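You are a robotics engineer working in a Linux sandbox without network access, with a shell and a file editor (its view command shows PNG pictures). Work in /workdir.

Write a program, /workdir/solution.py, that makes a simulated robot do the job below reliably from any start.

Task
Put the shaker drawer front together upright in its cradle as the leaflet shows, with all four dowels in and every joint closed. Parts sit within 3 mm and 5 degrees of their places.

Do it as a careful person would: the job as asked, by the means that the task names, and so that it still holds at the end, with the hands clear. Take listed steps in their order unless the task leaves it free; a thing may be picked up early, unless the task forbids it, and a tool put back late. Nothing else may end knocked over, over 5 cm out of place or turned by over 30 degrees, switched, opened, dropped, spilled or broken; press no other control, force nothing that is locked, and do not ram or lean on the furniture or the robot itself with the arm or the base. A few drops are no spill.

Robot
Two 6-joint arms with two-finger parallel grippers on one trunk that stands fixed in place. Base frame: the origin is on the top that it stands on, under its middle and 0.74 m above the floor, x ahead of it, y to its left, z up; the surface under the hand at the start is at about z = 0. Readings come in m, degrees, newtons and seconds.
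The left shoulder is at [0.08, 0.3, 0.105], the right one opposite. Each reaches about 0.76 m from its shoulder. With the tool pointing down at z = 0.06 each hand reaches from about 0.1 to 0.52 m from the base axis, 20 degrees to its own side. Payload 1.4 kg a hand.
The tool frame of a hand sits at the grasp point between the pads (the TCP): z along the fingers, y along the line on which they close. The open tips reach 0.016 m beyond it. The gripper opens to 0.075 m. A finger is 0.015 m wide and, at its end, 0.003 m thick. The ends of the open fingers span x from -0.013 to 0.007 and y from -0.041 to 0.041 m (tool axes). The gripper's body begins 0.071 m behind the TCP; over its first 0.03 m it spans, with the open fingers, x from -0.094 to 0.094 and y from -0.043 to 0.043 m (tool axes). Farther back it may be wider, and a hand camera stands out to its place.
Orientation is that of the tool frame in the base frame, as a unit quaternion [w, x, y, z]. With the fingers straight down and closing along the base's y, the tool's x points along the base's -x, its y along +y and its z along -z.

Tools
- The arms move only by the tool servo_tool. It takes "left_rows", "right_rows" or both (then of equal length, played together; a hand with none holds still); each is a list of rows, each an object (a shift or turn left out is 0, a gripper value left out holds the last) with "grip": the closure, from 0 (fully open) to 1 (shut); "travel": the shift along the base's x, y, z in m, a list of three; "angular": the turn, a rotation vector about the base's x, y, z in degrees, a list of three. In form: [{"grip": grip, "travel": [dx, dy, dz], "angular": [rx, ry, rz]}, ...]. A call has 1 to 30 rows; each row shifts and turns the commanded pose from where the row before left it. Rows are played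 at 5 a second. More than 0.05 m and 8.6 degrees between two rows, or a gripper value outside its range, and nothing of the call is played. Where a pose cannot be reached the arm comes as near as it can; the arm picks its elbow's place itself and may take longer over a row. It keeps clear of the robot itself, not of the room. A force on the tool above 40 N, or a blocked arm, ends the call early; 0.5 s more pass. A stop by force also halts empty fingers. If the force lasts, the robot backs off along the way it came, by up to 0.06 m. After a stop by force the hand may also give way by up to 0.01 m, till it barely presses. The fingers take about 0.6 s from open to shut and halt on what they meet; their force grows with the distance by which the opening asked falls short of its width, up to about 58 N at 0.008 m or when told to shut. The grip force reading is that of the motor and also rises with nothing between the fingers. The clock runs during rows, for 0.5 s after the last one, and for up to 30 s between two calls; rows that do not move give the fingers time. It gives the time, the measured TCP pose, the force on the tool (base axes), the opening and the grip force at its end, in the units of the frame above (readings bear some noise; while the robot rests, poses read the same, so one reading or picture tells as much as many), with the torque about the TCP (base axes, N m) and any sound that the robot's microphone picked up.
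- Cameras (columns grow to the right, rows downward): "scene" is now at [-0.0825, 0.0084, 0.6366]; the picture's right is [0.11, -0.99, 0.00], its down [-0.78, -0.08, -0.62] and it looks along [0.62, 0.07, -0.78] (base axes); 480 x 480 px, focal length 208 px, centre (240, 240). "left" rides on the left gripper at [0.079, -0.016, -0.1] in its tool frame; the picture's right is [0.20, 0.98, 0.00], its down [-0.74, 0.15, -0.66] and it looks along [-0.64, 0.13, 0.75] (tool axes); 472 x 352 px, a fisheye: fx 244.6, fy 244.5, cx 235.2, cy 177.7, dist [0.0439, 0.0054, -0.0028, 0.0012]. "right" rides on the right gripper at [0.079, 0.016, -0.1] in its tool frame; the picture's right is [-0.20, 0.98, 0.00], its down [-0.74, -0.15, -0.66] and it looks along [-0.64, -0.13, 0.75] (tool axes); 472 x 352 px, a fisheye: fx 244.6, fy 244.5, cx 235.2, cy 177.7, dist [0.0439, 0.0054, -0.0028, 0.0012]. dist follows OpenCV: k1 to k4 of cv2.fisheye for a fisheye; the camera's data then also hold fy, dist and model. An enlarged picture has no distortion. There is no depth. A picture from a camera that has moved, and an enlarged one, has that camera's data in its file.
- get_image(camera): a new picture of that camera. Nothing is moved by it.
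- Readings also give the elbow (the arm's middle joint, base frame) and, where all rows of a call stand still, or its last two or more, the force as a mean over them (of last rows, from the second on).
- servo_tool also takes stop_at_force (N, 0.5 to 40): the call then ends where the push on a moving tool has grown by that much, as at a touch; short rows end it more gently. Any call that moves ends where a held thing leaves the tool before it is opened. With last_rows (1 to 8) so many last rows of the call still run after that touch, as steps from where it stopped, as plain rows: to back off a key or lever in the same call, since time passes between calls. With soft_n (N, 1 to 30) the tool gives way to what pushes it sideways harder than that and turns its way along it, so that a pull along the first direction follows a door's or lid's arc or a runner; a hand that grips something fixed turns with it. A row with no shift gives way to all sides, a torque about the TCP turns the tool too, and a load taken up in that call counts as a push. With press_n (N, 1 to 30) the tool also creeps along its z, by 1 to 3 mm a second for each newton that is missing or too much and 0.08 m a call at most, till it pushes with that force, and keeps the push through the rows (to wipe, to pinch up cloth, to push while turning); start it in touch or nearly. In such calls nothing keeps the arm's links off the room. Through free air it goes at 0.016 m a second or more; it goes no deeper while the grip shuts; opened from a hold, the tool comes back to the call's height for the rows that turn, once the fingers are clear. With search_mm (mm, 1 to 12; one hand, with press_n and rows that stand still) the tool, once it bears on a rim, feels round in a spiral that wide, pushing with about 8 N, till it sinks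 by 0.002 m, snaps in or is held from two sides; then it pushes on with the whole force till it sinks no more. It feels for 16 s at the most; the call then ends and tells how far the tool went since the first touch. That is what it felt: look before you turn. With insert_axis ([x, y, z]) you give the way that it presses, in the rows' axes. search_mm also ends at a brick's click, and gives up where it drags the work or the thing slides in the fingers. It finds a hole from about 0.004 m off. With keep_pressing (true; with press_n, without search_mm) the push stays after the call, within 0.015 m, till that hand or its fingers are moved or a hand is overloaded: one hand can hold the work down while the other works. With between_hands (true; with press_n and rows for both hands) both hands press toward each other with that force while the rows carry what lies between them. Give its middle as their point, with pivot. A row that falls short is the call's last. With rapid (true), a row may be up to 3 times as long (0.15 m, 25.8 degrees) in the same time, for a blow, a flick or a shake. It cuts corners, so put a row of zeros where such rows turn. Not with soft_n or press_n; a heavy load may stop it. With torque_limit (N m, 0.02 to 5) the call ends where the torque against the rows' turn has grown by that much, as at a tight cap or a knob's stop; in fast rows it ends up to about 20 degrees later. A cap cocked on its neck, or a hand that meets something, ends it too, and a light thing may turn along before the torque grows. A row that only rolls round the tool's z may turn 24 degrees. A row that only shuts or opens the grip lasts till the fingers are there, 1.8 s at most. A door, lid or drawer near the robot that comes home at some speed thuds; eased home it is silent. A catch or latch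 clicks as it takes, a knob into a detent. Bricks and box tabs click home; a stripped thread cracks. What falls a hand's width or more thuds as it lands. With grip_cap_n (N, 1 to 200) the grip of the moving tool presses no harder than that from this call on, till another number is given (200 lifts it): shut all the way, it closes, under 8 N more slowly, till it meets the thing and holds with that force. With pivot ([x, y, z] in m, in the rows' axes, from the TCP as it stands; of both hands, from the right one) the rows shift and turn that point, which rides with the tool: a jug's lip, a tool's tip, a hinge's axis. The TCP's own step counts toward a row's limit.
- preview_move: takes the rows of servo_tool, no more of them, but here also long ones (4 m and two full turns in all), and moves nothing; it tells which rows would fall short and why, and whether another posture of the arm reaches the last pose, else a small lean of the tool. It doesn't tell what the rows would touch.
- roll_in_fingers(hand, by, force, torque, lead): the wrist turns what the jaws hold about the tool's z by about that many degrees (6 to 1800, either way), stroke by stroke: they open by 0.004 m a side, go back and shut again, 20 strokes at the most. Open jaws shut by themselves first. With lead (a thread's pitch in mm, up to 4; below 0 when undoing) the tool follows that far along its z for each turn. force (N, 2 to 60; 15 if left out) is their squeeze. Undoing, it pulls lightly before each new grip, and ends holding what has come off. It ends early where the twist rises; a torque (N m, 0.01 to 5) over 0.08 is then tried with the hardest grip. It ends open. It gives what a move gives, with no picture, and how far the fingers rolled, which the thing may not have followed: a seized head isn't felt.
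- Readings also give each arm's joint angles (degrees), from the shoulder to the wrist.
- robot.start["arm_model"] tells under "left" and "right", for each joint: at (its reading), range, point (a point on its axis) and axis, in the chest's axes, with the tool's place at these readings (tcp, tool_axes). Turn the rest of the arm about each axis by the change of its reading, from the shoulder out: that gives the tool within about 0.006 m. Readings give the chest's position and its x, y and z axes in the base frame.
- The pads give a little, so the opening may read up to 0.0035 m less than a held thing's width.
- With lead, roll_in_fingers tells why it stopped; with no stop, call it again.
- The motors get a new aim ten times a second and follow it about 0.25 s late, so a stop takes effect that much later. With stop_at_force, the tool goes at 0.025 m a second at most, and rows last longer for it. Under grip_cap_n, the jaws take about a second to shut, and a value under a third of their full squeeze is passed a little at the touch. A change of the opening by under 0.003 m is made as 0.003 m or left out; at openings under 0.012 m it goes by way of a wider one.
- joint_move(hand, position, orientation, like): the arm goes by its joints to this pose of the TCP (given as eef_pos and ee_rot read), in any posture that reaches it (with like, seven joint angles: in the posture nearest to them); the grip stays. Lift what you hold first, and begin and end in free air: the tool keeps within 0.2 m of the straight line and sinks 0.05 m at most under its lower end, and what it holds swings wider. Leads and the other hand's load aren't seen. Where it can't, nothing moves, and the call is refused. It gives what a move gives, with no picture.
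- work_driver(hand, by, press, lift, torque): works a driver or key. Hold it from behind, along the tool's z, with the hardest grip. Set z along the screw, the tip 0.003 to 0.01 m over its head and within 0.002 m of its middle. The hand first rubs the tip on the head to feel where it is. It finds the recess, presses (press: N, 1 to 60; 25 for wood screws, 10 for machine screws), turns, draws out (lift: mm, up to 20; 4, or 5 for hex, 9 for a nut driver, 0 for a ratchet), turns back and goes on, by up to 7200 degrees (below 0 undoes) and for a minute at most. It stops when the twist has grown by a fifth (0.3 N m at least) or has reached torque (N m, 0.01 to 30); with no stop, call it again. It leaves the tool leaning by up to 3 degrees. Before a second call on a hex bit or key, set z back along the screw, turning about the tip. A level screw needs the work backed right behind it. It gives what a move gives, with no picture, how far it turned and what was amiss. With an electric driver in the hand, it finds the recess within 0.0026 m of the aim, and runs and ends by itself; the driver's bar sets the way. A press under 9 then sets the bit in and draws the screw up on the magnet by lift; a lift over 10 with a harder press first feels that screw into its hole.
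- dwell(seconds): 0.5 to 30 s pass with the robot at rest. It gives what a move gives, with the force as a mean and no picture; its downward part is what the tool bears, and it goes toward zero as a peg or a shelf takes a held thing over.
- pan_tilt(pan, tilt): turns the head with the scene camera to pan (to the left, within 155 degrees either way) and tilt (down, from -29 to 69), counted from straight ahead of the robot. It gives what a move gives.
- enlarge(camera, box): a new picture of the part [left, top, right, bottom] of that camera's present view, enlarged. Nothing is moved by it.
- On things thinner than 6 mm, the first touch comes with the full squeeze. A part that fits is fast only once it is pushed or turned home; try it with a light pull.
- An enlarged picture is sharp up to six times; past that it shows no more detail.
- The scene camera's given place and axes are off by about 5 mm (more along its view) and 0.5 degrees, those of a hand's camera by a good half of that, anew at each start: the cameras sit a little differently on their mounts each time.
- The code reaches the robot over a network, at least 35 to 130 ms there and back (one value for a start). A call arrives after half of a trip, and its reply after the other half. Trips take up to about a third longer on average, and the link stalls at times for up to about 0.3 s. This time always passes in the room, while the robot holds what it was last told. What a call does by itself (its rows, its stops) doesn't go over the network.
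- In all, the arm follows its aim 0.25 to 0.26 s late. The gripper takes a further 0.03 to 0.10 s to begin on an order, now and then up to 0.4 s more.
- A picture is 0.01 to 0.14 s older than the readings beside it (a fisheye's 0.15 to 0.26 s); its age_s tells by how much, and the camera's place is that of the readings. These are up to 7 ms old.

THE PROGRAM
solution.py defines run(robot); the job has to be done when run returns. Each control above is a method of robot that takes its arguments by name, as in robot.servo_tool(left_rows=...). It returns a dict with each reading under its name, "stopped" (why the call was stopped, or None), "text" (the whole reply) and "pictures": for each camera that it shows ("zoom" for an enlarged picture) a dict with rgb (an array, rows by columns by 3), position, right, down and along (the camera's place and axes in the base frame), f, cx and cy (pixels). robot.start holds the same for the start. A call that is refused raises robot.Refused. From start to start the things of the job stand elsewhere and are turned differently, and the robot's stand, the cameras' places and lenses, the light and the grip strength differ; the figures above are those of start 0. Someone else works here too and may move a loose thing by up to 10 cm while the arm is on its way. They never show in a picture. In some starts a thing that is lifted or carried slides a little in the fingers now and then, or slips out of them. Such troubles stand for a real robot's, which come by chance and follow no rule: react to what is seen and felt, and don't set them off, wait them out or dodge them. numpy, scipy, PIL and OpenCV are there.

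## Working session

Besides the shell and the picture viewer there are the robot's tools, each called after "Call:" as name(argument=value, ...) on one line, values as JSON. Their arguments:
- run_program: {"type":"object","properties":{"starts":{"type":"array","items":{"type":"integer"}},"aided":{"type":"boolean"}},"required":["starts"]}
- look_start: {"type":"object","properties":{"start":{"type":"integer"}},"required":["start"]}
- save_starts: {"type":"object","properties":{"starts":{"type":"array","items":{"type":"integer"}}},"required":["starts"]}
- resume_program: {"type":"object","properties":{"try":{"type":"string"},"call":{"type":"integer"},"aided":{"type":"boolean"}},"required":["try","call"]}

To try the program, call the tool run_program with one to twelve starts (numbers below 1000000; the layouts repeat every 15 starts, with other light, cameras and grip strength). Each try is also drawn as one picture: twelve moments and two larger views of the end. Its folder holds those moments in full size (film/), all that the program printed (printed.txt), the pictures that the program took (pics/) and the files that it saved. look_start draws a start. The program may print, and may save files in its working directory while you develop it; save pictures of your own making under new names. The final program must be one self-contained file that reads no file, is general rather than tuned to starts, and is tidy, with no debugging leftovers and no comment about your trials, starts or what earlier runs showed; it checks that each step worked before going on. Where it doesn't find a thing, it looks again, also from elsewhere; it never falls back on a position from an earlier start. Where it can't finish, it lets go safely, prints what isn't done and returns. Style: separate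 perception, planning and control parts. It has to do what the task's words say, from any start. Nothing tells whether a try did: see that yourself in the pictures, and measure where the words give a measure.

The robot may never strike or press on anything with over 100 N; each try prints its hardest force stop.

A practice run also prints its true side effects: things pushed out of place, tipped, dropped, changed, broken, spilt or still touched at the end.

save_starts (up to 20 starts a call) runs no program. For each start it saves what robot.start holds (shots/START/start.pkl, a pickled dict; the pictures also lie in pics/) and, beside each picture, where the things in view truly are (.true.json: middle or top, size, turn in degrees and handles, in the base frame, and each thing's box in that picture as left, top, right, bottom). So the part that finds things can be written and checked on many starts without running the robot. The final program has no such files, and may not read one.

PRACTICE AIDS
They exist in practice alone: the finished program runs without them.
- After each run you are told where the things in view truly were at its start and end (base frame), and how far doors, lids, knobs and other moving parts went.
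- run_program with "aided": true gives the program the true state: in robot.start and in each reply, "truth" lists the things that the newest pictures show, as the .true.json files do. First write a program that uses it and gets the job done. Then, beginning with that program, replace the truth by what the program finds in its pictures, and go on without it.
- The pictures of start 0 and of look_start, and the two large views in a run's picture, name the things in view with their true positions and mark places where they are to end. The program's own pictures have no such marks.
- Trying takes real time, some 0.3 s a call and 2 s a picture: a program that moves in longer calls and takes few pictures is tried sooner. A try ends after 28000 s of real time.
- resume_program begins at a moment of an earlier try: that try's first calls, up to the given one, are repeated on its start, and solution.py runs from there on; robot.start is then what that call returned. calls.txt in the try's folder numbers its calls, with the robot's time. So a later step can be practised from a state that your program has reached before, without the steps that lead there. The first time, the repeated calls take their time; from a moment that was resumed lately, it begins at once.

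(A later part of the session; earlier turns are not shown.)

Call:
run_program(starts=[52,48,45,49,51,54])

```text
start 52: the program ran to its end; ended at 1980 s after 1172 calls; force stops 0; side effects: none; picture: runs/025_start52/film.png
truly, at the start (base frame, m): grooved rail middle [0.125, 0.012, 0.025], turned -88.0 degrees; grooved rail middle [0.215, -0.46, 0.025], turned -106.0 degrees; middle muntin middle [0.49, 0.17, 0.064], turned -62.0 degrees; end stile middle [0.45, 0.245, 0.064], turned -62.0 degrees; inset panel middle [0.44, -0.602, 0.06], turned -90.0 degrees; wooden dowel middle [0.344, -0.583, 0.025], turned -6.0 degrees; end stile middle [0.53, 0.095, 0.064], turned 118.0 degrees; inset panel middle [0.524, -0.603, 0.06], turned -90.0 degrees; wooden dowel middle [0.339, -0.623, 0.025], turned -6.0 degrees; stile holder middle [0.49, 0.17, 0.01], turned -62.0 degrees; dowel holder middle [0.346, -0.563, 0.01], turned -96.0 degrees; panel holder middle [0.482, -0.603, 0.013], turned -90.0 degrees
truly, at the end (base frame, m): grooved rail middle [0.38, -0.239, 0.037], turned -90.0 degrees; grooved rail middle [0.38, -0.239, 0.177], turned 90.0 degrees; middle muntin middle [0.38, -0.238, 0.107], turned -90.0 degrees; end stile middle [0.38, -0.074, 0.107], turned -90.0 degrees; inset panel middle [0.38, -0.159, 0.106], turned 90.0 degrees; end stile middle [0.452, -0.485, 0.01], turned 84.0 degrees; inset panel middle [0.38, -0.318, 0.106], turned 90.0 degrees; wooden dowel middle [0.38, -0.404, 0.06], turned 41.0 degrees; wooden dowel middle [0.409, -0.481, 0.01], turned -96.0 degrees; kitchen light switch middle [0.47, 0.532, 0.416], turned to 25.0 degrees (shut -25.0, open 25.0)
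truly, parts that move: kitchen light switch turns from -25 (shut) to 25 (open) degrees: 25 at the start, 25 to 25 on the way, 25 at the end; dining light switch turns from -25 (shut) to 25 (open) degrees: 25 at the start, 25 to 25 on the way, 25 at the end
.18 ?dowel:0.40 | lea:0.95/59 cra:0.94/316 rai:0.98/372 rai:0.84/123 sti:0.95/40 pan:0.99/71 dow:0.92/73 sti:0.93/54 mun:0.91/54 pan:0.70/32 dow:0.73/10
  moved stile [ 0.   3.   0.1 -0.  -0.1 -0. ]
  [1161] fit ?stile:0.35 ?dowel:0.42 | lea:0.94/70 cra:0.94/391 rai:0.98/463 rai:0.97/133 sti:0.95/40 pan:0.99/106 dow:0.94/113 sti:0.92/52 mun:0.92/64 pan:0.82/44 dow:0.79/18
search scene ['stile'] not found ['stile']
stock dowel[-0.5 -0.  -0.3  0.4  0.7 -0.6] dowel[ 1.5 -1.1 10.6  0.5 -0.6  0.4]  rail[-1.1  0.5 -0.1  0.1  0.  -0.1]
Fitting the second stile.
Setback: there is no part within reach for the second stile.
@1161 stock
  [1171] fit ?stile:0.20 ?dowel:0.40 | lea:0.95/59 cra:0.94/316 rai:0.98/372 rai:0.83/120 sti:0.93/40 pan:0.99/71 dow:0.93/73 sti:0.94/52 mun:0.91/52 pan:0.70/32 dow:0.73/10
  moved stile [ 0.   3.4 -0.  -0.7 -0.1  0. ]
  [1172] fit ?stile:0.34 ?dowel:0.42 | lea:0.94/70 cra:0.93/391 rai:0.98/463 rai:0.97/130 sti:0.93/39 pan:0.99/106 dow:0.94/113 sti:0.91/52 mun:0.94/63 pan:0.82/44 dow:0.79/18
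search scene ['stile'] not found ['stile']
stock dowel[-0.5 -0.  -0.3  0.4  0.7 -0.6] dowel[ 1.5 -1.1 10.6  0.6 -0.6  0.4]  rail[-1.1  0.5 -0.1  0.1  0.  -0.2]
Fitting the second stile.
Setback: there is no part within reach for the second stile.
orkdir/src/i_job.py", line 505, in faults
    elif not self.planner.is_home(slot, LEEWAY):
             ~~~~~~~~~~~~~~~~~~~~^^^^^^^^^^^^^^
  File "/workdir/src/f2_planner.py", line 53, in is_home
    return is_centred and self.heights(slot, slot.part).max() < slot.seat.home + leeway
                          ~~~~~~~~~~~~^^^^^^^^^^^^^^^^^
  File "/workdir/src/f2_planner.py", line 45, in heights
    seat, ends = self.seat(slot), ends_of(part.shape)
                 ~~~~~~~~~^^^^^^
  File "/workdir/src/f2_planner.py", line 41, in seat
    return slot.footing.axes(self.world.cradle, self.bed) @ slot.nominal
           ~~~~~~~~~~~~~~~~~^^^^^^^^^^^^^^^^^^^^^^^^^^^^^
  File "/workdir/src/f_plans.py", line 50, in axes
    found = transform(inverse(cradle.T), self.mouths(cradle))
                                         ~~~~~~~~~~~^^^^^^^^
  File "/workdir/src/f_plans.py", line 45, in mouths
    return np.array([transform(slot.assembly() if slot else cradle.T, point)
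                               ~~~~~~~~~~~~~^^
  File "/workdir/src/f_plans.py", line 69, in assembly
    return self.part.T @ inverse(self.nominal)
           ^^^^^^^^^^^
AttributeError: 'NoneType' object has no attribute 'T'

@1172 end
3755 s real

start 48: the program ran to its end; ended at 1594 s after 917 calls; force stops 0; side effects: none; picture: runs/025_start48/film.png
truly, at the start (base frame, m): grooved rail middle [0.142, -0.084, 0.025], turned -91.0 degrees; grooved rail middle [0.1, -0.559, 0.025], turned -96.0 degrees; middle muntin middle [0.443, 0.144, 0.064], turned -77.0 degrees; end stile middle [0.424, 0.227, 0.064], turned -77.0 degrees; inset panel middle [0.364, -0.588, 0.06], turned -105.0 degrees; wooden dowel middle [0.262, -0.628, 0.025], turned 9.0 degrees; end stile middle [0.462, 0.061, 0.064], turned 103.0 degrees; inset panel middle [0.445, -0.609, 0.06], turned -105.0 degrees; wooden dowel middle [0.268, -0.668, 0.025], turned 9.0 degrees; stile holder middle [0.443, 0.144, 0.01], turned -77.0 degrees; dowel holder middle [0.259, -0.608, 0.01], turned -81.0 degrees; panel holder middle [0.404, -0.598, 0.013], turned -105.0 degrees
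truly, at the end (base frame, m): grooved rail middle [0.28, -0.24, 0.037], turned -90.0 degrees; grooved rail middle [0.28, -0.241, 0.177], turned 90.0 degrees; middle muntin middle [0.28, -0.24, 0.107], turned -90.0 degrees; end stile middle [0.28, -0.076, 0.107], turned -90.0 degrees; inset panel middle [0.28, -0.161, 0.106], turned 90.0 degrees; end stile middle [0.281, -0.406, 0.107], turned 91.0 degrees; inset panel middle [0.28, -0.32, 0.106], turned 90.0 degrees
truly, parts that move: kitchen light switch turns from -25 (shut) to 25 (open) degrees: 25 at the start, 25 to 25 on the way, 25 at the end
21. ] lean [ 0.4  0.1 -0.3] F [ 1.5  1.  -1.6]
steer [ 0.1 -0.1  2.7  0.1 -0.7  2.8] h [20.7 20.8] lean [0.2 0.  0.1] F [-1.8 -1.1 -3.5]
  [847] fit tool 0.5mm 0.08° | lea:0.90/59 cra:0.90/76 rai:0.95/37 rai*:0.95/121 sti:0.93/14 sti:0.88/83 sti:0.95/19
look [ 0.   0.5  2.5  0.  -0.3  2.5] h [20.6 20.6] lean [0.3 0.  0.1] F [-1.8 -1.1 -3.5]
down [-0.3  1.7 -5.6 -0.3  0.8 -4.8] h [12.4 13.2] lean [0.3 0.1 0.2] F [ 1.4  1.1 -0.6]
@848 entered
push 3 F [1.5 0.1 3.1] off [ 1.   0.6 -0.3]
  [853] fit tool 0.5mm 0.07° | lea:0.87/60 cra:0.88/89 rai:0.92/51 rai*:0.97/104 sti:0.90/19 sti:0.98/44 sti:0.92/12
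look [  0.1   1.  -18.3   0.1   1.  -17.8] h [-0.3  0.2] lean [ 0.1  0.1 -0. ] F [1.5 0.1 3.1]
  [860] fit tool 0.7mm 0.23° | lea:0.80/78 cra:0.88/84 rai:0.96/49 rai:1.00/237 sti:0.98/42 sti:0.98/59 sti:0.95/20
left [ 0.3 -0.3  0.1 -0.2  0.1 -0.1]
press ('right', 40, array([ 3. ,  0. , 10.6]))
shut 0.0 [ 0.8  0.9 -0.2]
  [863] fit tool 0.9mm 0.29° | rai:0.93/39 pan:0.85/19 dow:0.95/21
  [867] fit tool 0.8mm 0.17° | lea:0.96/22 rai:0.99/127 pan:0.92/25 dow:0.97/32 sti:0.97/30
  [872] fit tool 0.1mm 0.14° | lea:0.96/22 rai:0.96/117 pan:0.96/24 dow:0.97/29 sti:0.97/33
push 3.0 F [-0.3  0.1  4.4] off [0.1 0.1 1.5]
push 28 F [ 1.6  0.1 26.7] off [ 0.2  1.  -1. ]
  [881] fit tool 0.5mm 0.09° | lea:0.96/22 rai:0.97/124 pan:0.93/27 dow:0.97/35 sti:0.96/27 rai:0.92/11
press ('left', 35, array([ 3. ,  0. , 10.6]))
shut 0.0 [ 0.2 -0.6  0. ]
  [885] fit tool 1.6mm 0.37° ?leaflet:0.32 | cra:0.96/27 rai:0.93/14 rai:0.91/34 dow:0.90/20
  [889] fit tool 1.8mm 0.23° | lea:0.74/64 cra:0.80/53 rai:0.91/31 rai:0.99/149 sti:0.92/11 dow:0.95/20 sti:0.98/45 mun:0.80/9
  [897] fit tool 0.9mm 0.28° | lea:0.68/61 cra:0.78/57 rai:0.88/32 rai:0.98/147 sti:0.91/10 dow:0.95/19 sti:0.98/42 mun:0.90/9
push 3.0 F [-1.6  2.6  1.5] off [-0.2 -0.2  1.6]
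push 28 F [-0.7  0.9 24.3] off [-0.3  1.7 -2.8]
  [907] fit tool 0.9mm 0.32° | lea:0.70/65 cra:0.87/78 rai:0.94/33 rai:0.96/155 sti:0.91/10 dow:0.90/20 sti:0.97/39 mun:0.70/9
pressed [ 0.4 -0.1 -0.2 -0.1  0.1 -0. ] [-0.2  0.5]
@907 stock
  [917] fit | lea:0.96/51 cra:0.93/365 rai:0.96/142 rai:1.00/329 sti:0.98/48 pan:0.98/42 dow:0.95/19 sti:0.98/46 mun:0.97/38 sti:0.98/48
stock dowel[-0.5 -0.2 -0.1  1.6  0.2  0.8] dowel[ 0.8  0.5 -1.8  1.9 -0.  -0.4]  rail[ 0.5 -0.1 -0.2 -0.1  0.1 -0. ]
RESULT [] setbacks 1 mendings [0, 0, 0, 0, 0, 0, 0, 0, 0, 1, 0] tries [[1], [1], [1], [1], [1], [1], [1, 1], [1, 1], [1], [1], [1]]
@917 end
3217 s real

start 45: the program ran to its end; ended at 2122 s after 1228 calls; force stops 0; side effects: none; picture: runs/025_start45/film.png
truly, at the start (base frame, m): grooved rail middle [0.222, 0.306, 0.025], turned -99.0 degrees; grooved rail middle [0.249, -0.206, 0.025], turned -94.0 degrees; middle muntin middle [0.548, 0.423, 0.064], turned -66.0 degrees; end stile middle [0.513, 0.501, 0.064], turned -66.0 degrees; inset panel middle [0.461, -0.28, 0.06], turned -105.0 degrees; wooden dowel middle [0.359, -0.264, 0.025], turned -17.0 degrees; wooden dowel middle [0.335, -0.341, 0.025], turned -17.0 degrees; end stile middle [0.582, 0.345, 0.064], turned 114.0 degrees; inset panel middle [0.542, -0.301, 0.06], turned -105.0 degrees; wooden dowel middle [0.347, -0.303, 0.025], turned -17.0 degrees; wooden dowel middle [0.323, -0.379, 0.025], turned -17.0 degrees; dowel holder middle [0.341, -0.322, 0.01], turned -107.0 degrees; panel holder middle [0.501, -0.291, 0.013], turned -105.0 degrees; stile holder middle [0.548, 0.423, 0.01], turned -66.0 degrees; leaflet middle [0.575, 0.041, 0.133], turned -84.0 degrees
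truly, at the end (base frame, m): grooved rail middle [0.38, 0.06, 0.037], turned 90.0 degrees; grooved rail middle [0.38, 0.061, 0.177], turned -90.0 degrees; middle muntin middle [0.38, 0.061, 0.107], turned -90.0 degrees; end stile middle [0.38, 0.225, 0.107], turned -90.0 degrees; inset panel middle [0.38, 0.14, 0.106], turned -90.0 degrees; end stile middle [0.38, -0.105, 0.107], turned 90.0 degrees; inset panel middle [0.38, -0.019, 0.106], turned -90.0 degrees
truly, parts that move: kitchen light switch turns from -25 (shut) to 25 (open) degrees: 25 at the start, 25 to 25 on the way, 25 at the end
rai:0.92/11 pan:0.92/12
  [1150] fit tool 0.2mm 0.06° | lea:0.96/25 cra:0.83/62 rai:0.98/150 rai:0.98/40 pan:0.97/39 sti:0.83/28 dow:0.92/11
  [1157] fit tool 0.6mm 0.03° | lea:0.96/25 cra:0.80/63 rai:0.98/139 rai:0.98/40 pan:0.97/37 mun:0.90/9 sti:0.84/30 dow:0.92/11
push 3.0 F [-0.2 -1.1  2.1] off [-1.8 -1.7  1.1]
push 28 F [ 0.5  0.8 25.2] off [-4.8 -0.1 -0.5]
  [1165] fit tool 0.8mm 0.22° | lea:0.96/27 cra:0.80/64 rai:0.98/150 rai:0.97/39 pan:0.98/44 sti:0.81/26 dow:0.94/15
pressed [-0.6  0.1 -0.7  0.  -0.1  0. ] [1.  0.4]
@1165 stock
  [1175] fit | lea:0.98/47 cra:0.95/272 rai:0.98/300 rai:0.99/118 sti:0.98/57 pan:0.96/48 dow:0.93/40 sti:0.95/21 mun:0.93/44 sti:0.81/26
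stock dowel[ 0.3  0.5 -1.9  0.1  0.   0. ] dowel[ 0.9 -0.8 -2.   0.7  1.5 -0.6]  rail[-0.6  0.2 -0.8  0.1 -0.2  0. ]
The top rail is not home yet.
press ('left', 30, array([ 3. ,  0. , 10.6]))
shut 0.0 [-0.6  0.8  0.8]
  [1178] fit tool 0.7mm 0.34° | rai:0.99/66 sti:0.93/27
  [1182] fit tool 0.5mm 0.15° | cra:0.89/56 rai:0.97/164 rai:0.94/17 sti:0.93/27 sti:0.97/31 mun:0.93/13
  [1187] fit tool 0.9mm 0.17° | cra:0.88/55 rai:0.98/162 rai:0.94/16 sti:0.96/25 sti:0.97/29 mun:0.93/13
push 3.0 F [ 0.3 -0.2  3.8] off [-0.7  0.4  1.2]
push 28 F [ 0.7 -0.1 26.8] off [-1.1  0.3 -0.1]
  [1196] fit tool 0.1mm 0.03° | lea:0.91/10 cra:0.83/52 rai:0.98/171 rai:0.96/26 sti:0.97/36 sti:0.96/27 mun:0.92/11
press ('right', 30, array([ 3. ,  0. , 10.6]))
shut 0.0 [ 0.3  0.2 -0.6]
  [1200] fit tool 1.5mm 0.24° | lea:0.95/18 cra:0.93/14 rai:0.94/53 rai:0.90/9 pan:0.96/23
  [1204] fit tool 0.6mm 0.11° | lea:0.96/26 cra:0.84/63 rai:0.99/166 rai:0.97/38 pan:0.97/28 mun:0.91/10 sti:0.85/33 dow:0.92/11
  [1209] fit tool 1.0mm 0.21° | lea:0.96/25 cra:0.81/62 rai:0.98/163 rai:0.97/39 pan:0.97/28 mun:0.91/10 sti:0.89/34 dow:0.92/11
push 3.0 F [-0.1 -0.5  3.4] off [-0.7  0.3  1.1]
push 28 F [-0.9 -0.2 24. ] off [-3.8  3.  -0.8]
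  [1218] fit tool 0.2mm 0.06° | lea:0.97/30 cra:0.85/65 rai:0.98/165 rai:0.97/36 pan:0.97/32 sti:0.82/27 dow:0.94/15
pressed [-0.6  0.2 -0.7  0.1 -0.   0.1] [0.7 0.6]
@1218 stock
  [1228] fit | lea:0.98/47 cra:0.92/270 rai:0.99/298 rai:0.99/118 sti:0.98/57 pan:0.96/48 dow:0.93/39 sti:0.96/22 mun:0.96/44 sti:0.80/24
stock dowel[ 0.3  0.5 -1.9  0.1  0.   0. ] dowel[ 0.9 -0.8 -2.   0.7  1.5 -0.6]  rail[-0.6  0.3 -0.7  0.1 -0.1  0.1]
RESULT [] setbacks 8 mendings [0, 1, 0, 0, 0, 0, 0, 0, 0, 1, 1] tries [[1], [1], [1], [1], [1], [1], [1, 1], [1, 1], [1], [1], [1]]
@1228 end
4026 s real

start 49: the program ran to its end; ended at 1537 s after 854 calls; force stops 0; side effects: none; picture: runs/025_start49/film.png
truly, at the start (base frame, m): grooved rail middle [0.274, 0.303, 0.025], turned -102.0 degrees; grooved rail middle [0.151, -0.202, 0.025], turned -85.0 degrees; middle muntin middle [0.502, 0.464, 0.064], turned -88.0 degrees; end stile middle [0.5, 0.549, 0.064], turned -88.0 degrees; inset panel middle [0.519, -0.271, 0.06], turned -124.0 degrees; wooden dowel middle [0.305, -0.221, 0.025], turned -39.0 degrees; wooden dowel middle [0.254, -0.284, 0.025], turned -39.0 degrees; end stile middle [0.505, 0.379, 0.064], turned 92.0 degrees; inset panel middle [0.588, -0.318, 0.06], turned -124.0 degrees; wooden dowel middle [0.279, -0.253, 0.025], turned -39.0 degrees; wooden dowel middle [0.229, -0.315, 0.025], turned -39.0 degrees; dowel holder middle [0.267, -0.268, 0.01], turned -129.0 degrees; panel holder middle [0.554, -0.295, 0.013], turned -124.0 degrees; stile holder middle [0.502, 0.464, 0.01], turned -88.0 degrees; leaflet middle [0.58, 0.111, 0.133], turned -90.0 degrees
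truly, at the end (base frame, m): grooved rail middle [0.38, 0.06, 0.037], turned 90.0 degrees; grooved rail middle [0.38, 0.06, 0.177], turned -90.0 degrees; middle muntin middle [0.38, 0.061, 0.107], turned -90.0 degrees; end stile middle [0.38, 0.225, 0.107], turned -90.0 degrees; inset panel middle [0.38, 0.141, 0.106], turned -90.0 degrees; end stile middle [0.38, -0.104, 0.107], turned 90.0 degrees; inset panel middle [0.38, -0.018, 0.106], turned -90.0 degrees
84] fit tool 0.3mm 0.06° | lea:0.95/21 cra:0.86/147 rai:0.94/84 rai*:0.95/104 pan:0.95/38 dow:0.92/24 sti:0.97/34 sti:0.90/41
look [ 0.1 -0.4  4.   0.1  0.3  5. ] h [21.2 22.2] lean [ 0.3  0.2 -0.1] F [ 0.2 -0.2 -1.7]
down [-0.3 -0.1 -7.9 -0.3 -0.5 -8.5] h [9.4 8.7] lean [-0.2 -0.1  0.1] F [ 2.4 -1.  -0.2]
@785 entered
push 3 F [ 3.4 -1.5  3.4] off [-0.8 -0.8  0.7]
  [790] fit tool 1.1mm 0.18° | lea:0.96/22 cra:0.86/173 rai:0.95/91 rai*:0.94/131 pan:0.90/39 dow:0.94/31 sti:0.94/16 sti:0.92/24
look [ -0.2  -0.4 -16.7  -0.2  -0.1 -16.9] h [0.6 0.4] lean [-0. -0. -0.] F [ 3.4 -1.5  3.4]
  [797] fit tool 2.0mm 0.12° | lea:0.98/47 cra:0.84/171 rai:0.93/83 rai:0.96/263 pan:0.96/54 dow:0.97/31 sti:0.96/46 sti:0.96/24
left [-0.1  0.4 -0.3 -0.  -0.1  0. ]
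press ('left', 30, array([ 3. ,  0. , 10.6]))
shut 0.0 [ 0.9 -0.1 -0.5]
  [800] fit tool 2.4mm 0.35° | lea:0.95/20 cra:0.92/11 rai:0.97/65 sti:0.88/16 mun:0.91/10
  [804] fit tool 0.6mm 0.12° | lea:0.96/25 cra:0.75/51 rai:0.98/63 rai:0.98/168 sti:0.96/23 sti:0.97/35 mun:0.96/24
  [813] fit tool 0.4mm 0.12° | lea:0.96/24 cra:0.72/53 rai:0.99/66 rai:0.98/166 sti:0.92/24 sti:0.97/38 mun:0.96/25
push 3.0 F [0.5 0.3 4.6] off [-1.8  0.3  1.1]
push 28 F [-0.3  1.2 26.5] off [-3.4 -0.3 -0.4]
  [822] fit tool 0.3mm 0.11° | lea:0.97/28 cra:0.76/50 rai:0.98/53 rai:0.94/174 sti:0.90/20 sti:0.97/32 mun:0.93/13
press ('right', 30, array([ 3. ,  0. , 10.6]))
shut 0.0 [ 0.5 -0.8  0.6]
  [826] fit tool 1.6mm 0.77° ?leaflet:0.43 | rai:0.71/16 rai:0.94/64 pan:0.96/27 sti:0.92/11
  [830] fit tool 0.9mm 0.21° ?leaflet:0.43 | lea:0.80/9 cra:0.61/58 rai:0.94/48 rai:0.95/184 pan:0.97/32 sti:0.92/11 mun:0.80/19 sti:0.96/23
  [835] fit tool 0.6mm 0.08° ?leaflet:0.43 | cra:0.58/59 rai:0.94/49 rai:0.97/170 pan:0.97/30 sti:0.92/11 mun:0.90/20 sti:0.96/27
push 3.0 F [0.1 0.8 3.3] off [-0.7  0.6  2.4]
push 28 F [-0.7 -0.8 23.9] off [-1.4  1.4  3.8]
  [844] fit tool 0.5mm 0.30° | lea:0.86/20 cra:0.79/76 rai:0.94/47 rai:0.97/181 pan:0.97/35 sti:0.92/12 mun:0.73/10 sti:0.96/23
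pressed [-0.1  0.4 -0.4 -0.   0.   0.1] [0.3 0.4]
@844 stock
  [854] fit | lea:0.98/41 cra:0.90/256 rai:0.99/158 rai:0.92/291 sti:0.97/30 pan:0.97/39 dow:0.98/54 sti:0.89/35 mun:0.96/49 sti:0.90/20
stock dowel[-0.3 -0.2 -1.5 -0.4 -0.7 -0.1] dowel[-0.  -0.5 -2.   0.8  1.1  0.1]  rail[-0.2  0.4 -0.5 -0.  -0.   0.1]
RESULT [] setbacks 0 mendings [0, 0, 0, 0, 0, 0, 0, 0, 0, 1, 0] tries [[1], [1], [1], [1], [1], [1], [1, 1], [1, 1], [1], [1], [1]]
@854 end
3235 s real

start 51: the program ran to its end; ended at 1504 s after 859 calls; force stops 0; side effects: none; picture: runs/025_start51/film.png
truly, at the start (base frame, m): grooved rail middle [0.313, 0.329, 0.025], turned -109.0 degrees; grooved rail middle [0.207, -0.256, 0.025], turned -91.0 degrees; middle muntin middle [0.505, 0.462, 0.064], turned -120.0 degrees; end stile middle [0.547, 0.536, 0.064], turned -120.0 degrees; inset panel middle [0.513, -0.284, 0.06], turned -111.0 degrees; wooden dowel middle [0.278, -0.19, 0.025], turned 21.0 degrees; wooden dowel middle [0.307, -0.265, 0.025], turned 21.0 degrees; end stile middle [0.462, 0.389, 0.064], turned 60.0 degrees; inset panel middle [0.592, -0.315, 0.06], turned -111.0 degrees; wooden dowel middle [0.293, -0.228, 0.025], turned 21.0 degrees; wooden dowel middle [0.322, -0.302, 0.025], turned 21.0 degrees; dowel holder middle [0.3, -0.246, 0.01], turned -69.0 degrees; panel holder middle [0.553, -0.3, 0.013], turned -111.0 degrees; stile holder middle [0.505, 0.462, 0.01], turned -120.0 degrees; leaflet middle [0.58, 0.095, 0.133], turned -102.0 degrees
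truly, at the end (base frame, m): grooved rail middle [0.38, 0.06, 0.037], turned 90.0 degrees; grooved rail middle [0.38, 0.061, 0.177], turned -90.0 degrees; middle muntin middle [0.38, 0.06, 0.107], turned -90.0 degrees; end stile middle [0.38, 0.226, 0.107], turned -90.0 degrees; inset panel middle [0.38, 0.139, 0.106], turned -90.0 degrees; end stile middle [0.38, -0.104, 0.107], turned 90.0 degrees; inset panel middle [0.38, -0.02, 0.106], turned -90.0 degrees
12.4  -1.2  -0.2 -15.9] h [4.9 1.5] lean [ 0.3 -0.6  0.1] F [-1.7  0.9  4.5]
push 12 F [ 1.4 -1.  11.8] off [0.1 1.4 4. ]
  [793] fit tool 0.9mm 0.20° | lea:0.70/19 cra:0.90/123 rai:0.96/44 rai*:0.90/146 pan:0.98/52 dow:0.96/26 sti:0.96/22 sti:0.92/12 sti:0.95/20
look [ -1.4   0.3 -12.6  -1.4  -0.1 -16.3] h [4.8 1.1] lean [ 0.5 -0.6  0.1] F [ 1.4 -1.  11.8]
rock
  [798] fit tool 1.2mm 0.15° | lea:0.65/19 cra:0.91/124 rai:0.93/45 rai*:0.89/140 dow:0.96/25 sti:0.91/22 sti:0.92/12 sti:0.96/22 pan:0.98/52
look [ -1.3   0.  -14.6  -1.3  -0.6 -15.3] h [2.8 2.2] lean [-0.3 -0.1  0.1] F [-3.1  0.9  7.2]
  [805] fit tool 0.8mm 0.26° | lea:0.74/30 cra:0.92/115 rai:0.92/38 rai:0.98/246 pan:0.95/75 dow:0.98/55 sti:0.95/61 sti:0.94/15 sti:0.95/20
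left [-0.5  0.7 -2.1 -0.  -0.6 -0.2]
press ('left', 30, array([ 3. ,  0. , 10.6]))
shut 0.0 [-1.4  0.9 -0.7]
  moved leaflet [ 2.2  3.9  2.2 -0.   0.3 -0.6]
  [808] fit tool 2.4mm 0.42° | lea:0.94/16 cra:0.92/12 rai:0.98/65 sti:0.95/18 mun:0.90/9
  [812] fit tool 1.0mm 0.12° | lea:0.94/16 cra:0.82/21 rai:0.90/9 rai:0.96/181 sti:0.96/26 sti:0.97/33 mun:0.91/10
  [818] fit tool 0.3mm 0.05° | lea:0.93/14 cra:0.72/24 rai:0.91/10 rai:0.95/173 sti:0.96/24 sti:0.94/35 mun:0.92/11
push 3.0 F [-0.6 -0.1  4.1] off [0.  0.9 1. ]
push 28 F [-0.9 -0.8 26.6] off [-3.6  1.6  0.5]
  moved rail [-0.1 -0.1  1.1  0.   0.4  0.1]
  [827] fit tool 0.8mm 0.12° | lea:0.95/19 cra:0.88/23 rai:0.92/12 rai:0.96/179 sti:0.96/27 sti:0.97/30 mun:0.91/10
press ('right', 30, array([ 3. ,  0. , 10.6]))
shut 0.0 [ 0.4  1.2 -0.3]
  [831] fit tool 1.7mm 0.39° | lea:0.40/9 rai:0.93/58 pan:0.94/34
  [835] fit tool 1.1mm 0.17° | cra:0.89/17 rai:0.94/17 rai:0.97/171 pan:0.89/44 mun:0.73/10 sti:0.97/38
  [840] fit tool 0.6mm 0.06° | cra:0.89/17 rai:0.94/17 rai:0.96/168 pan:0.91/46 mun:0.75/11 sti:0.97/39
push 3.0 F [0.2 0.3 4.7] off [-0.3  0.1  1.9]
push 28 F [-1.1 -0.6 23. ] off [-2.7  2.9  0.2]
  [849] fit tool 0.3mm 0.22° | cra:0.90/19 rai:0.95/19 rai:0.97/170 pan:0.96/48 mun:0.70/9 sti:0.97/35
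pressed [-0.6  0.6 -0.8  0.1 -0.1 -0.1] [1.1 0.5]
@849 stock
  [859] fit | lea:0.68/30 cra:0.95/316 rai:0.99/129 rai:0.98/340 sti:0.97/31 pan:0.98/62 dow:0.97/58 sti:0.91/33 mun:0.86/35 sti:0.94/35
stock dowel[ 0.2 -1.  -1.3  0.9  0.2 -0. ] dowel[ 0.6 -0.6 -1.8  1.7  2.   0.1]  rail[-0.6  0.7 -0.8  0.1 -0.1 -0.1]
RESULT [] setbacks 0 mendings [0, 0, 0, 0, 0, 0, 0, 0, 0, 1, 0] tries [[1], [1], [1], [1], [1], [1], [1, 1], [1, 1], [1], [1], [1]]
@859 end
3172 s real

start 54: the program ran to its end; ended at 1646 s after 937 calls; force stops 0; side effects: none; picture: runs/025_start54/film.png
truly, at the start (base frame, m): grooved rail middle [0.222, 0.351, 0.025], turned -91.0 degrees; grooved rail middle [0.178, -0.104, 0.025], turned -78.0 degrees; middle muntin middle [0.399, 0.429, 0.064], turned -74.0 degrees; end stile middle [0.375, 0.51, 0.064], turned -74.0 degrees; inset panel middle [0.414, -0.268, 0.06], turned -82.0 degrees; wooden dowel middle [0.301, -0.237, 0.025], turned 6.0 degrees; wooden dowel middle [0.309, -0.316, 0.025], turned 6.0 degrees; end stile middle [0.423, 0.347, 0.064], turned 106.0 degrees; inset panel middle [0.499, -0.256, 0.06], turned -82.0 degrees; wooden dowel middle [0.305, -0.277, 0.025], turned 6.0 degrees; wooden dowel middle [0.313, -0.356, 0.025], turned 6.0 degrees; panel holder middle [0.457, -0.262, 0.013], turned -82.0 degrees; dowel holder middle [0.307, -0.296, 0.01], turned -84.0 degrees; stile holder middle [0.399, 0.429, 0.01], turned -74.0 degrees; leaflet middle [0.597, 0.146, 0.133], turned -87.0 degrees
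truly, at the end (base frame, m): grooved rail middle [0.38, 0.06, 0.037], turned 90.0 degrees; grooved rail middle [0.38, 0.06, 0.177], turned -90.0 degrees; middle muntin middle [0.38, 0.06, 0.107], turned -90.0 degrees; end stile middle [0.38, 0.225, 0.107], turned -90.0 degrees; inset panel middle [0.38, -0.02, 0.106], turned 90.0 degrees; end stile middle [0.38, -0.105, 0.107], turned 90.0 degrees; inset panel middle [0.38, 0.139, 0.106], turned 90.0 degrees
truly, parts that move: kitchen light switch turns from -25 (shut) to 25 (open) degrees: 25 at the start, 25 to 25 on the way, 25 at the end
ti:0.86/13 sti:0.94/17
look [ -1.2   0.1 -12.3  -1.2  -0.4 -15.4] h [4.8 1.8] lean [ 0.  -0.5  0.1] F [-0.9 -0.7  4.5]
push 12 F [-0.4 -0.7 10. ] off [-0.5  1.1  4.1]
  [870] fit tool 1.1mm 0.22° | lea:0.97/29 cra:0.94/95 rai:0.93/45 rai*:0.99/137 pan:0.98/46 dow:0.96/22 sti:0.70/26 sti:0.86/13 sti:0.94/17
look [ -1.1  -0.4 -12.   -1.2   0.1 -16.1] h [5.1 1.1] lean [ 0.1 -0.7 -0.1] F [-0.4 -0.7 10. ]
rock
  [875] fit tool 0.7mm 0.09° | lea:0.97/29 cra:0.96/96 rai:0.95/40 rai*:0.97/134 pan:0.96/46 dow:0.96/22 sti:0.65/36 sti:0.93/13 sti:0.94/17
look [ -1.2  -0.1 -13.7  -1.2   0.2 -15.8] h [3.4 1.4] lean [-0.3 -0.4 -0.1] F [-2.2  1.   7.2]
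  [882] fit tool 0.6mm 0.07° | lea:0.98/46 cra:0.93/88 rai:0.93/39 rai:0.98/245 pan:0.97/64 dow:0.98/56 sti:0.90/57 sti:0.93/13 sti:0.94/17
left [-0.3  0.2 -2.2 -0.  -0.6 -0.1]
press ('left', 30, array([ 3. ,  0. , 10.6]))
shut 0.0 [-2.   0.3 -1.4]
  [885] fit tool 2.2mm 0.40° | lea:0.95/20 rai:0.99/66 pan:0.90/9
  [889] fit tool 0.3mm 0.09° | lea:0.98/43 cra:0.76/20 rai:0.91/10 rai:0.99/174 sti:0.97/39 sti:0.96/27
  [894] fit tool 1.0mm 0.22° | lea:0.97/39 cra:0.79/23 rai:0.92/11 rai:0.98/170 sti:0.97/35 sti:0.97/29
push 3.0 F [-0.7 -0.9  1.9] off [-1.   0.4  1.3]
push 28 F [ 1.8 -0.4 26. ] off [-6.1  0.8  1.5]
  moved rail [ 0.2 -0.1  1.6 -0.1  0.5  0.1]
  [903] fit tool 1.0mm 0.16° | lea:0.98/46 cra:0.82/21 rai:0.92/12 rai:0.98/180 sti:0.95/39 sti:0.96/24
press ('right', 30, array([ 3. ,  0. , 10.6]))
shut 0.0 [-0.1  0.3  0.2]
  [907] fit tool 0.5mm 0.24° ?leaflet:0.28 | cra:0.87/14 rai:0.92/11 rai:0.98/51 pan:0.95/19
  [911] fit tool 0.3mm 0.12° | lea:0.75/19 cra:0.77/25 rai:0.95/18 rai:0.99/164 pan:0.96/45 mun:0.91/10 sti:0.83/29
  [916] fit tool 1.0mm 0.20° | lea:0.82/16 cra:0.73/25 rai:0.95/18 rai:0.97/161 pan:0.96/45 mun:0.91/10 sti:0.84/31
push 3.0 F [2.6 1.4 5.9] off [0.1 0.9 2.2]
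push 28 F [ 0.7  0.1 25.3] off [-1.8  4.8  1.1]
  [926] fit tool 0.8mm 0.17° ?leaflet:0.47 | cra:0.87/52 rai:0.96/24 rai:0.99/160 pan:0.96/51 mun:0.90/9 sti:0.79/27
pressed [-0.1  0.2 -0.6 -0.  -0.1  0. ] [0.9 0.3]
@926 stock
  [937] fit | lea:0.99/70 cra:0.98/282 rai:0.99/131 rai:1.00/431 sti:0.94/52 pan:0.97/72 dow:0.98/52 sti:0.94/35 mun:0.98/52 sti:0.66/31
stock dowel[ 0.2  0.4 -1.9  0.3  0.6  0.4] dowel[ 0.4 -1.2 -1.8  0.4  1.8 -0.3]  rail[-0.   0.2 -0.6 -0.  -0.1  0. ]
RESULT [] setbacks 0 mendings [0, 0, 0, 0, 0, 1, 0, 0, 0, 1, 0] tries [[1], [1], [1], [1], [1], [1], [1, 1], [2, 1], [1], [1], [1]]
@937 end
3425 s real
```

```bash
cd /workdir && cp -r src bak/src_025 && grep -n -E "Setback|Fitting|not home|search|^@.*(pick|hand|grip)" runs/025_start52/printed.txt | head -80; echo; grep -n -E "Setback|Fitting|not home|search" runs/025_start45/printed.txt | head -60; echo; grep -n -E "Setback|search" runs/025_start48/printed.txt
```

```text
3:search scene ['leaflet', 'cradle', 'rail', 'rail', 'stile holder', 'panel holder', 'dowel holder'] not found []
5:Fitting the bottom rail.
12:Setback: a rail slipped out of the fingers.
16:search scene ['rail'] not found []
18:Fitting the bottom rail.
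43:Fitting the first lower dowel.
76:Fitting the second lower dowel.
111:Fitting the first stile.
142:Fitting the second stile.
168:Fitting the muntin.
201:The muntin is not home yet.
219:Fitting the first panel.
225:@475 hand over from right
276:Fitting the second panel.
282:@597 hand over from right
334:Fitting the first upper dowel.
362:Fitting the second upper dowel.
394:The second upper dowel is not home yet.
408:Fitting the top rail.
414:@860 hand over from right
476:search scene ['stile'] not found ['stile']
479:search left ['stile'] not found ['stile']
481:search left ['stile'] not found ['stile']
486:search left ['stile'] not found ['stile']
488:search left ['stile'] not found ['stile']
493:search right ['stile'] not found ['stile']
497:search right ['stile'] not found []
499:Fitting the second stile.
500:Setback: there is no part within reach for the second stile.
507:search scene ['stile'] not found ['stile']
510:search left ['stile'] not found ['stile']
512:search left ['stile'] not found ['stile']
514:search left ['stile'] not found ['stile']
516:search left ['stile'] not found ['stile']
520:search right ['stile'] not found ['stile']
523:search right ['stile'] not found ['stile']
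527:search right ['stile'] not found ['stile']
531:search right ['stile'] not found ['stile']
533:Fitting the second stile.
534:Setback: there is no part within reach for the second stile.
541:search scene ['stile'] not found ['stile']
543:Fitting the second stile.
544:Setback: there is no part within reach for the second stile.
549:search scene ['stile'] not found ['stile']
551:Fitting the second stile.
552:Setback: there is no part within reach for the second stile.
557:search scene ['stile'] not found ['stile']
559:Fitting the second stile.
560:Setback: there is no part within reach for the second stile.
565:search scene ['stile'] not found ['stile']
567:Fitting the second stile.
568:Setback: there is no part within reach for the second stile.
573:search scene ['stile'] not found ['stile']
575:Fitting the second stile.
576:Setback: there is no part within reach for the second stile.
581:search scene ['stile'] not found ['stile']
583:Fitting the second stile.
584:Setback: there is no part within reach for the second stile.
589:search scene ['stile'] not found ['stile']
591:Fitting the second stile.
592:Setback: there is no part within reach for the second stile.
597:search scene ['stile'] not found ['stile']
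599:Fitting the second stile.
600:Setback: there is no part within reach for the second stile.
605:search scene ['stile'] not found ['stile']
607:Fitting the second stile.
608:Setback: there is no part within reach for the second stile.
613:search scene ['stile'] not found ['stile']
615:Fitting the second stile.
616:Setback: there is no part within reach for the second stile.
621:search scene ['stile'] not found ['stile']
623:Fitting the second stile.
624:Setback: there is no part within reach for the second stile.

4:search scene ['leaflet', 'cradle', 'rail', 'rail', 'stile holder', 'panel holder', 'dowel holder'] not found ['rail']
9:search left ['rail'] not found []
11:Fitting the bottom rail.
45:Fitting the first lower dowel.
79:The first lower dowel is not home yet.
93:Fitting the second lower dowel.
123:Fitting the first stile.
149:Fitting the second stile.
177:Fitting the muntin.
202:Fitting the first panel.
267:Fitting the second panel.
322:Fitting the first upper dowel.
358:search scene ['rail'] not found ['rail']
360:Fitting the second upper dowel.
398:The second upper dowel is not home yet.
413:Fitting the top rail.
417:Setback: the rail does not show where it was.
422:Fitting the top rail.
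428:Setback: the fingers did not close on the rail.
433:Fitting the top rail.
439:Setback: the fingers did not close on the rail.
443:Fitting the top rail.
450:Setback: the fingers did not close on the rail.
456:Fitting the top rail.
461:Setback: the rail has its groove on the other side.
466:Fitting the top rail.
472:Setback: the fingers did not close on the rail.
478:search scene ['dowel holder'] not found []
480:Fitting the top rail.
486:Setback: the fingers did not close on the rail.
491:Fitting the top rail.
495:Setback: the rail has its groove on the other side.
499:Fitting the top rail.
565:The top rail is not home yet.

4:search scene ['leaflet', 'cradle', 'rail', 'rail', 'stile holder', 'panel holder', 'dowel holder'] not found []
190:Setback: the panel does not show where it was.
```

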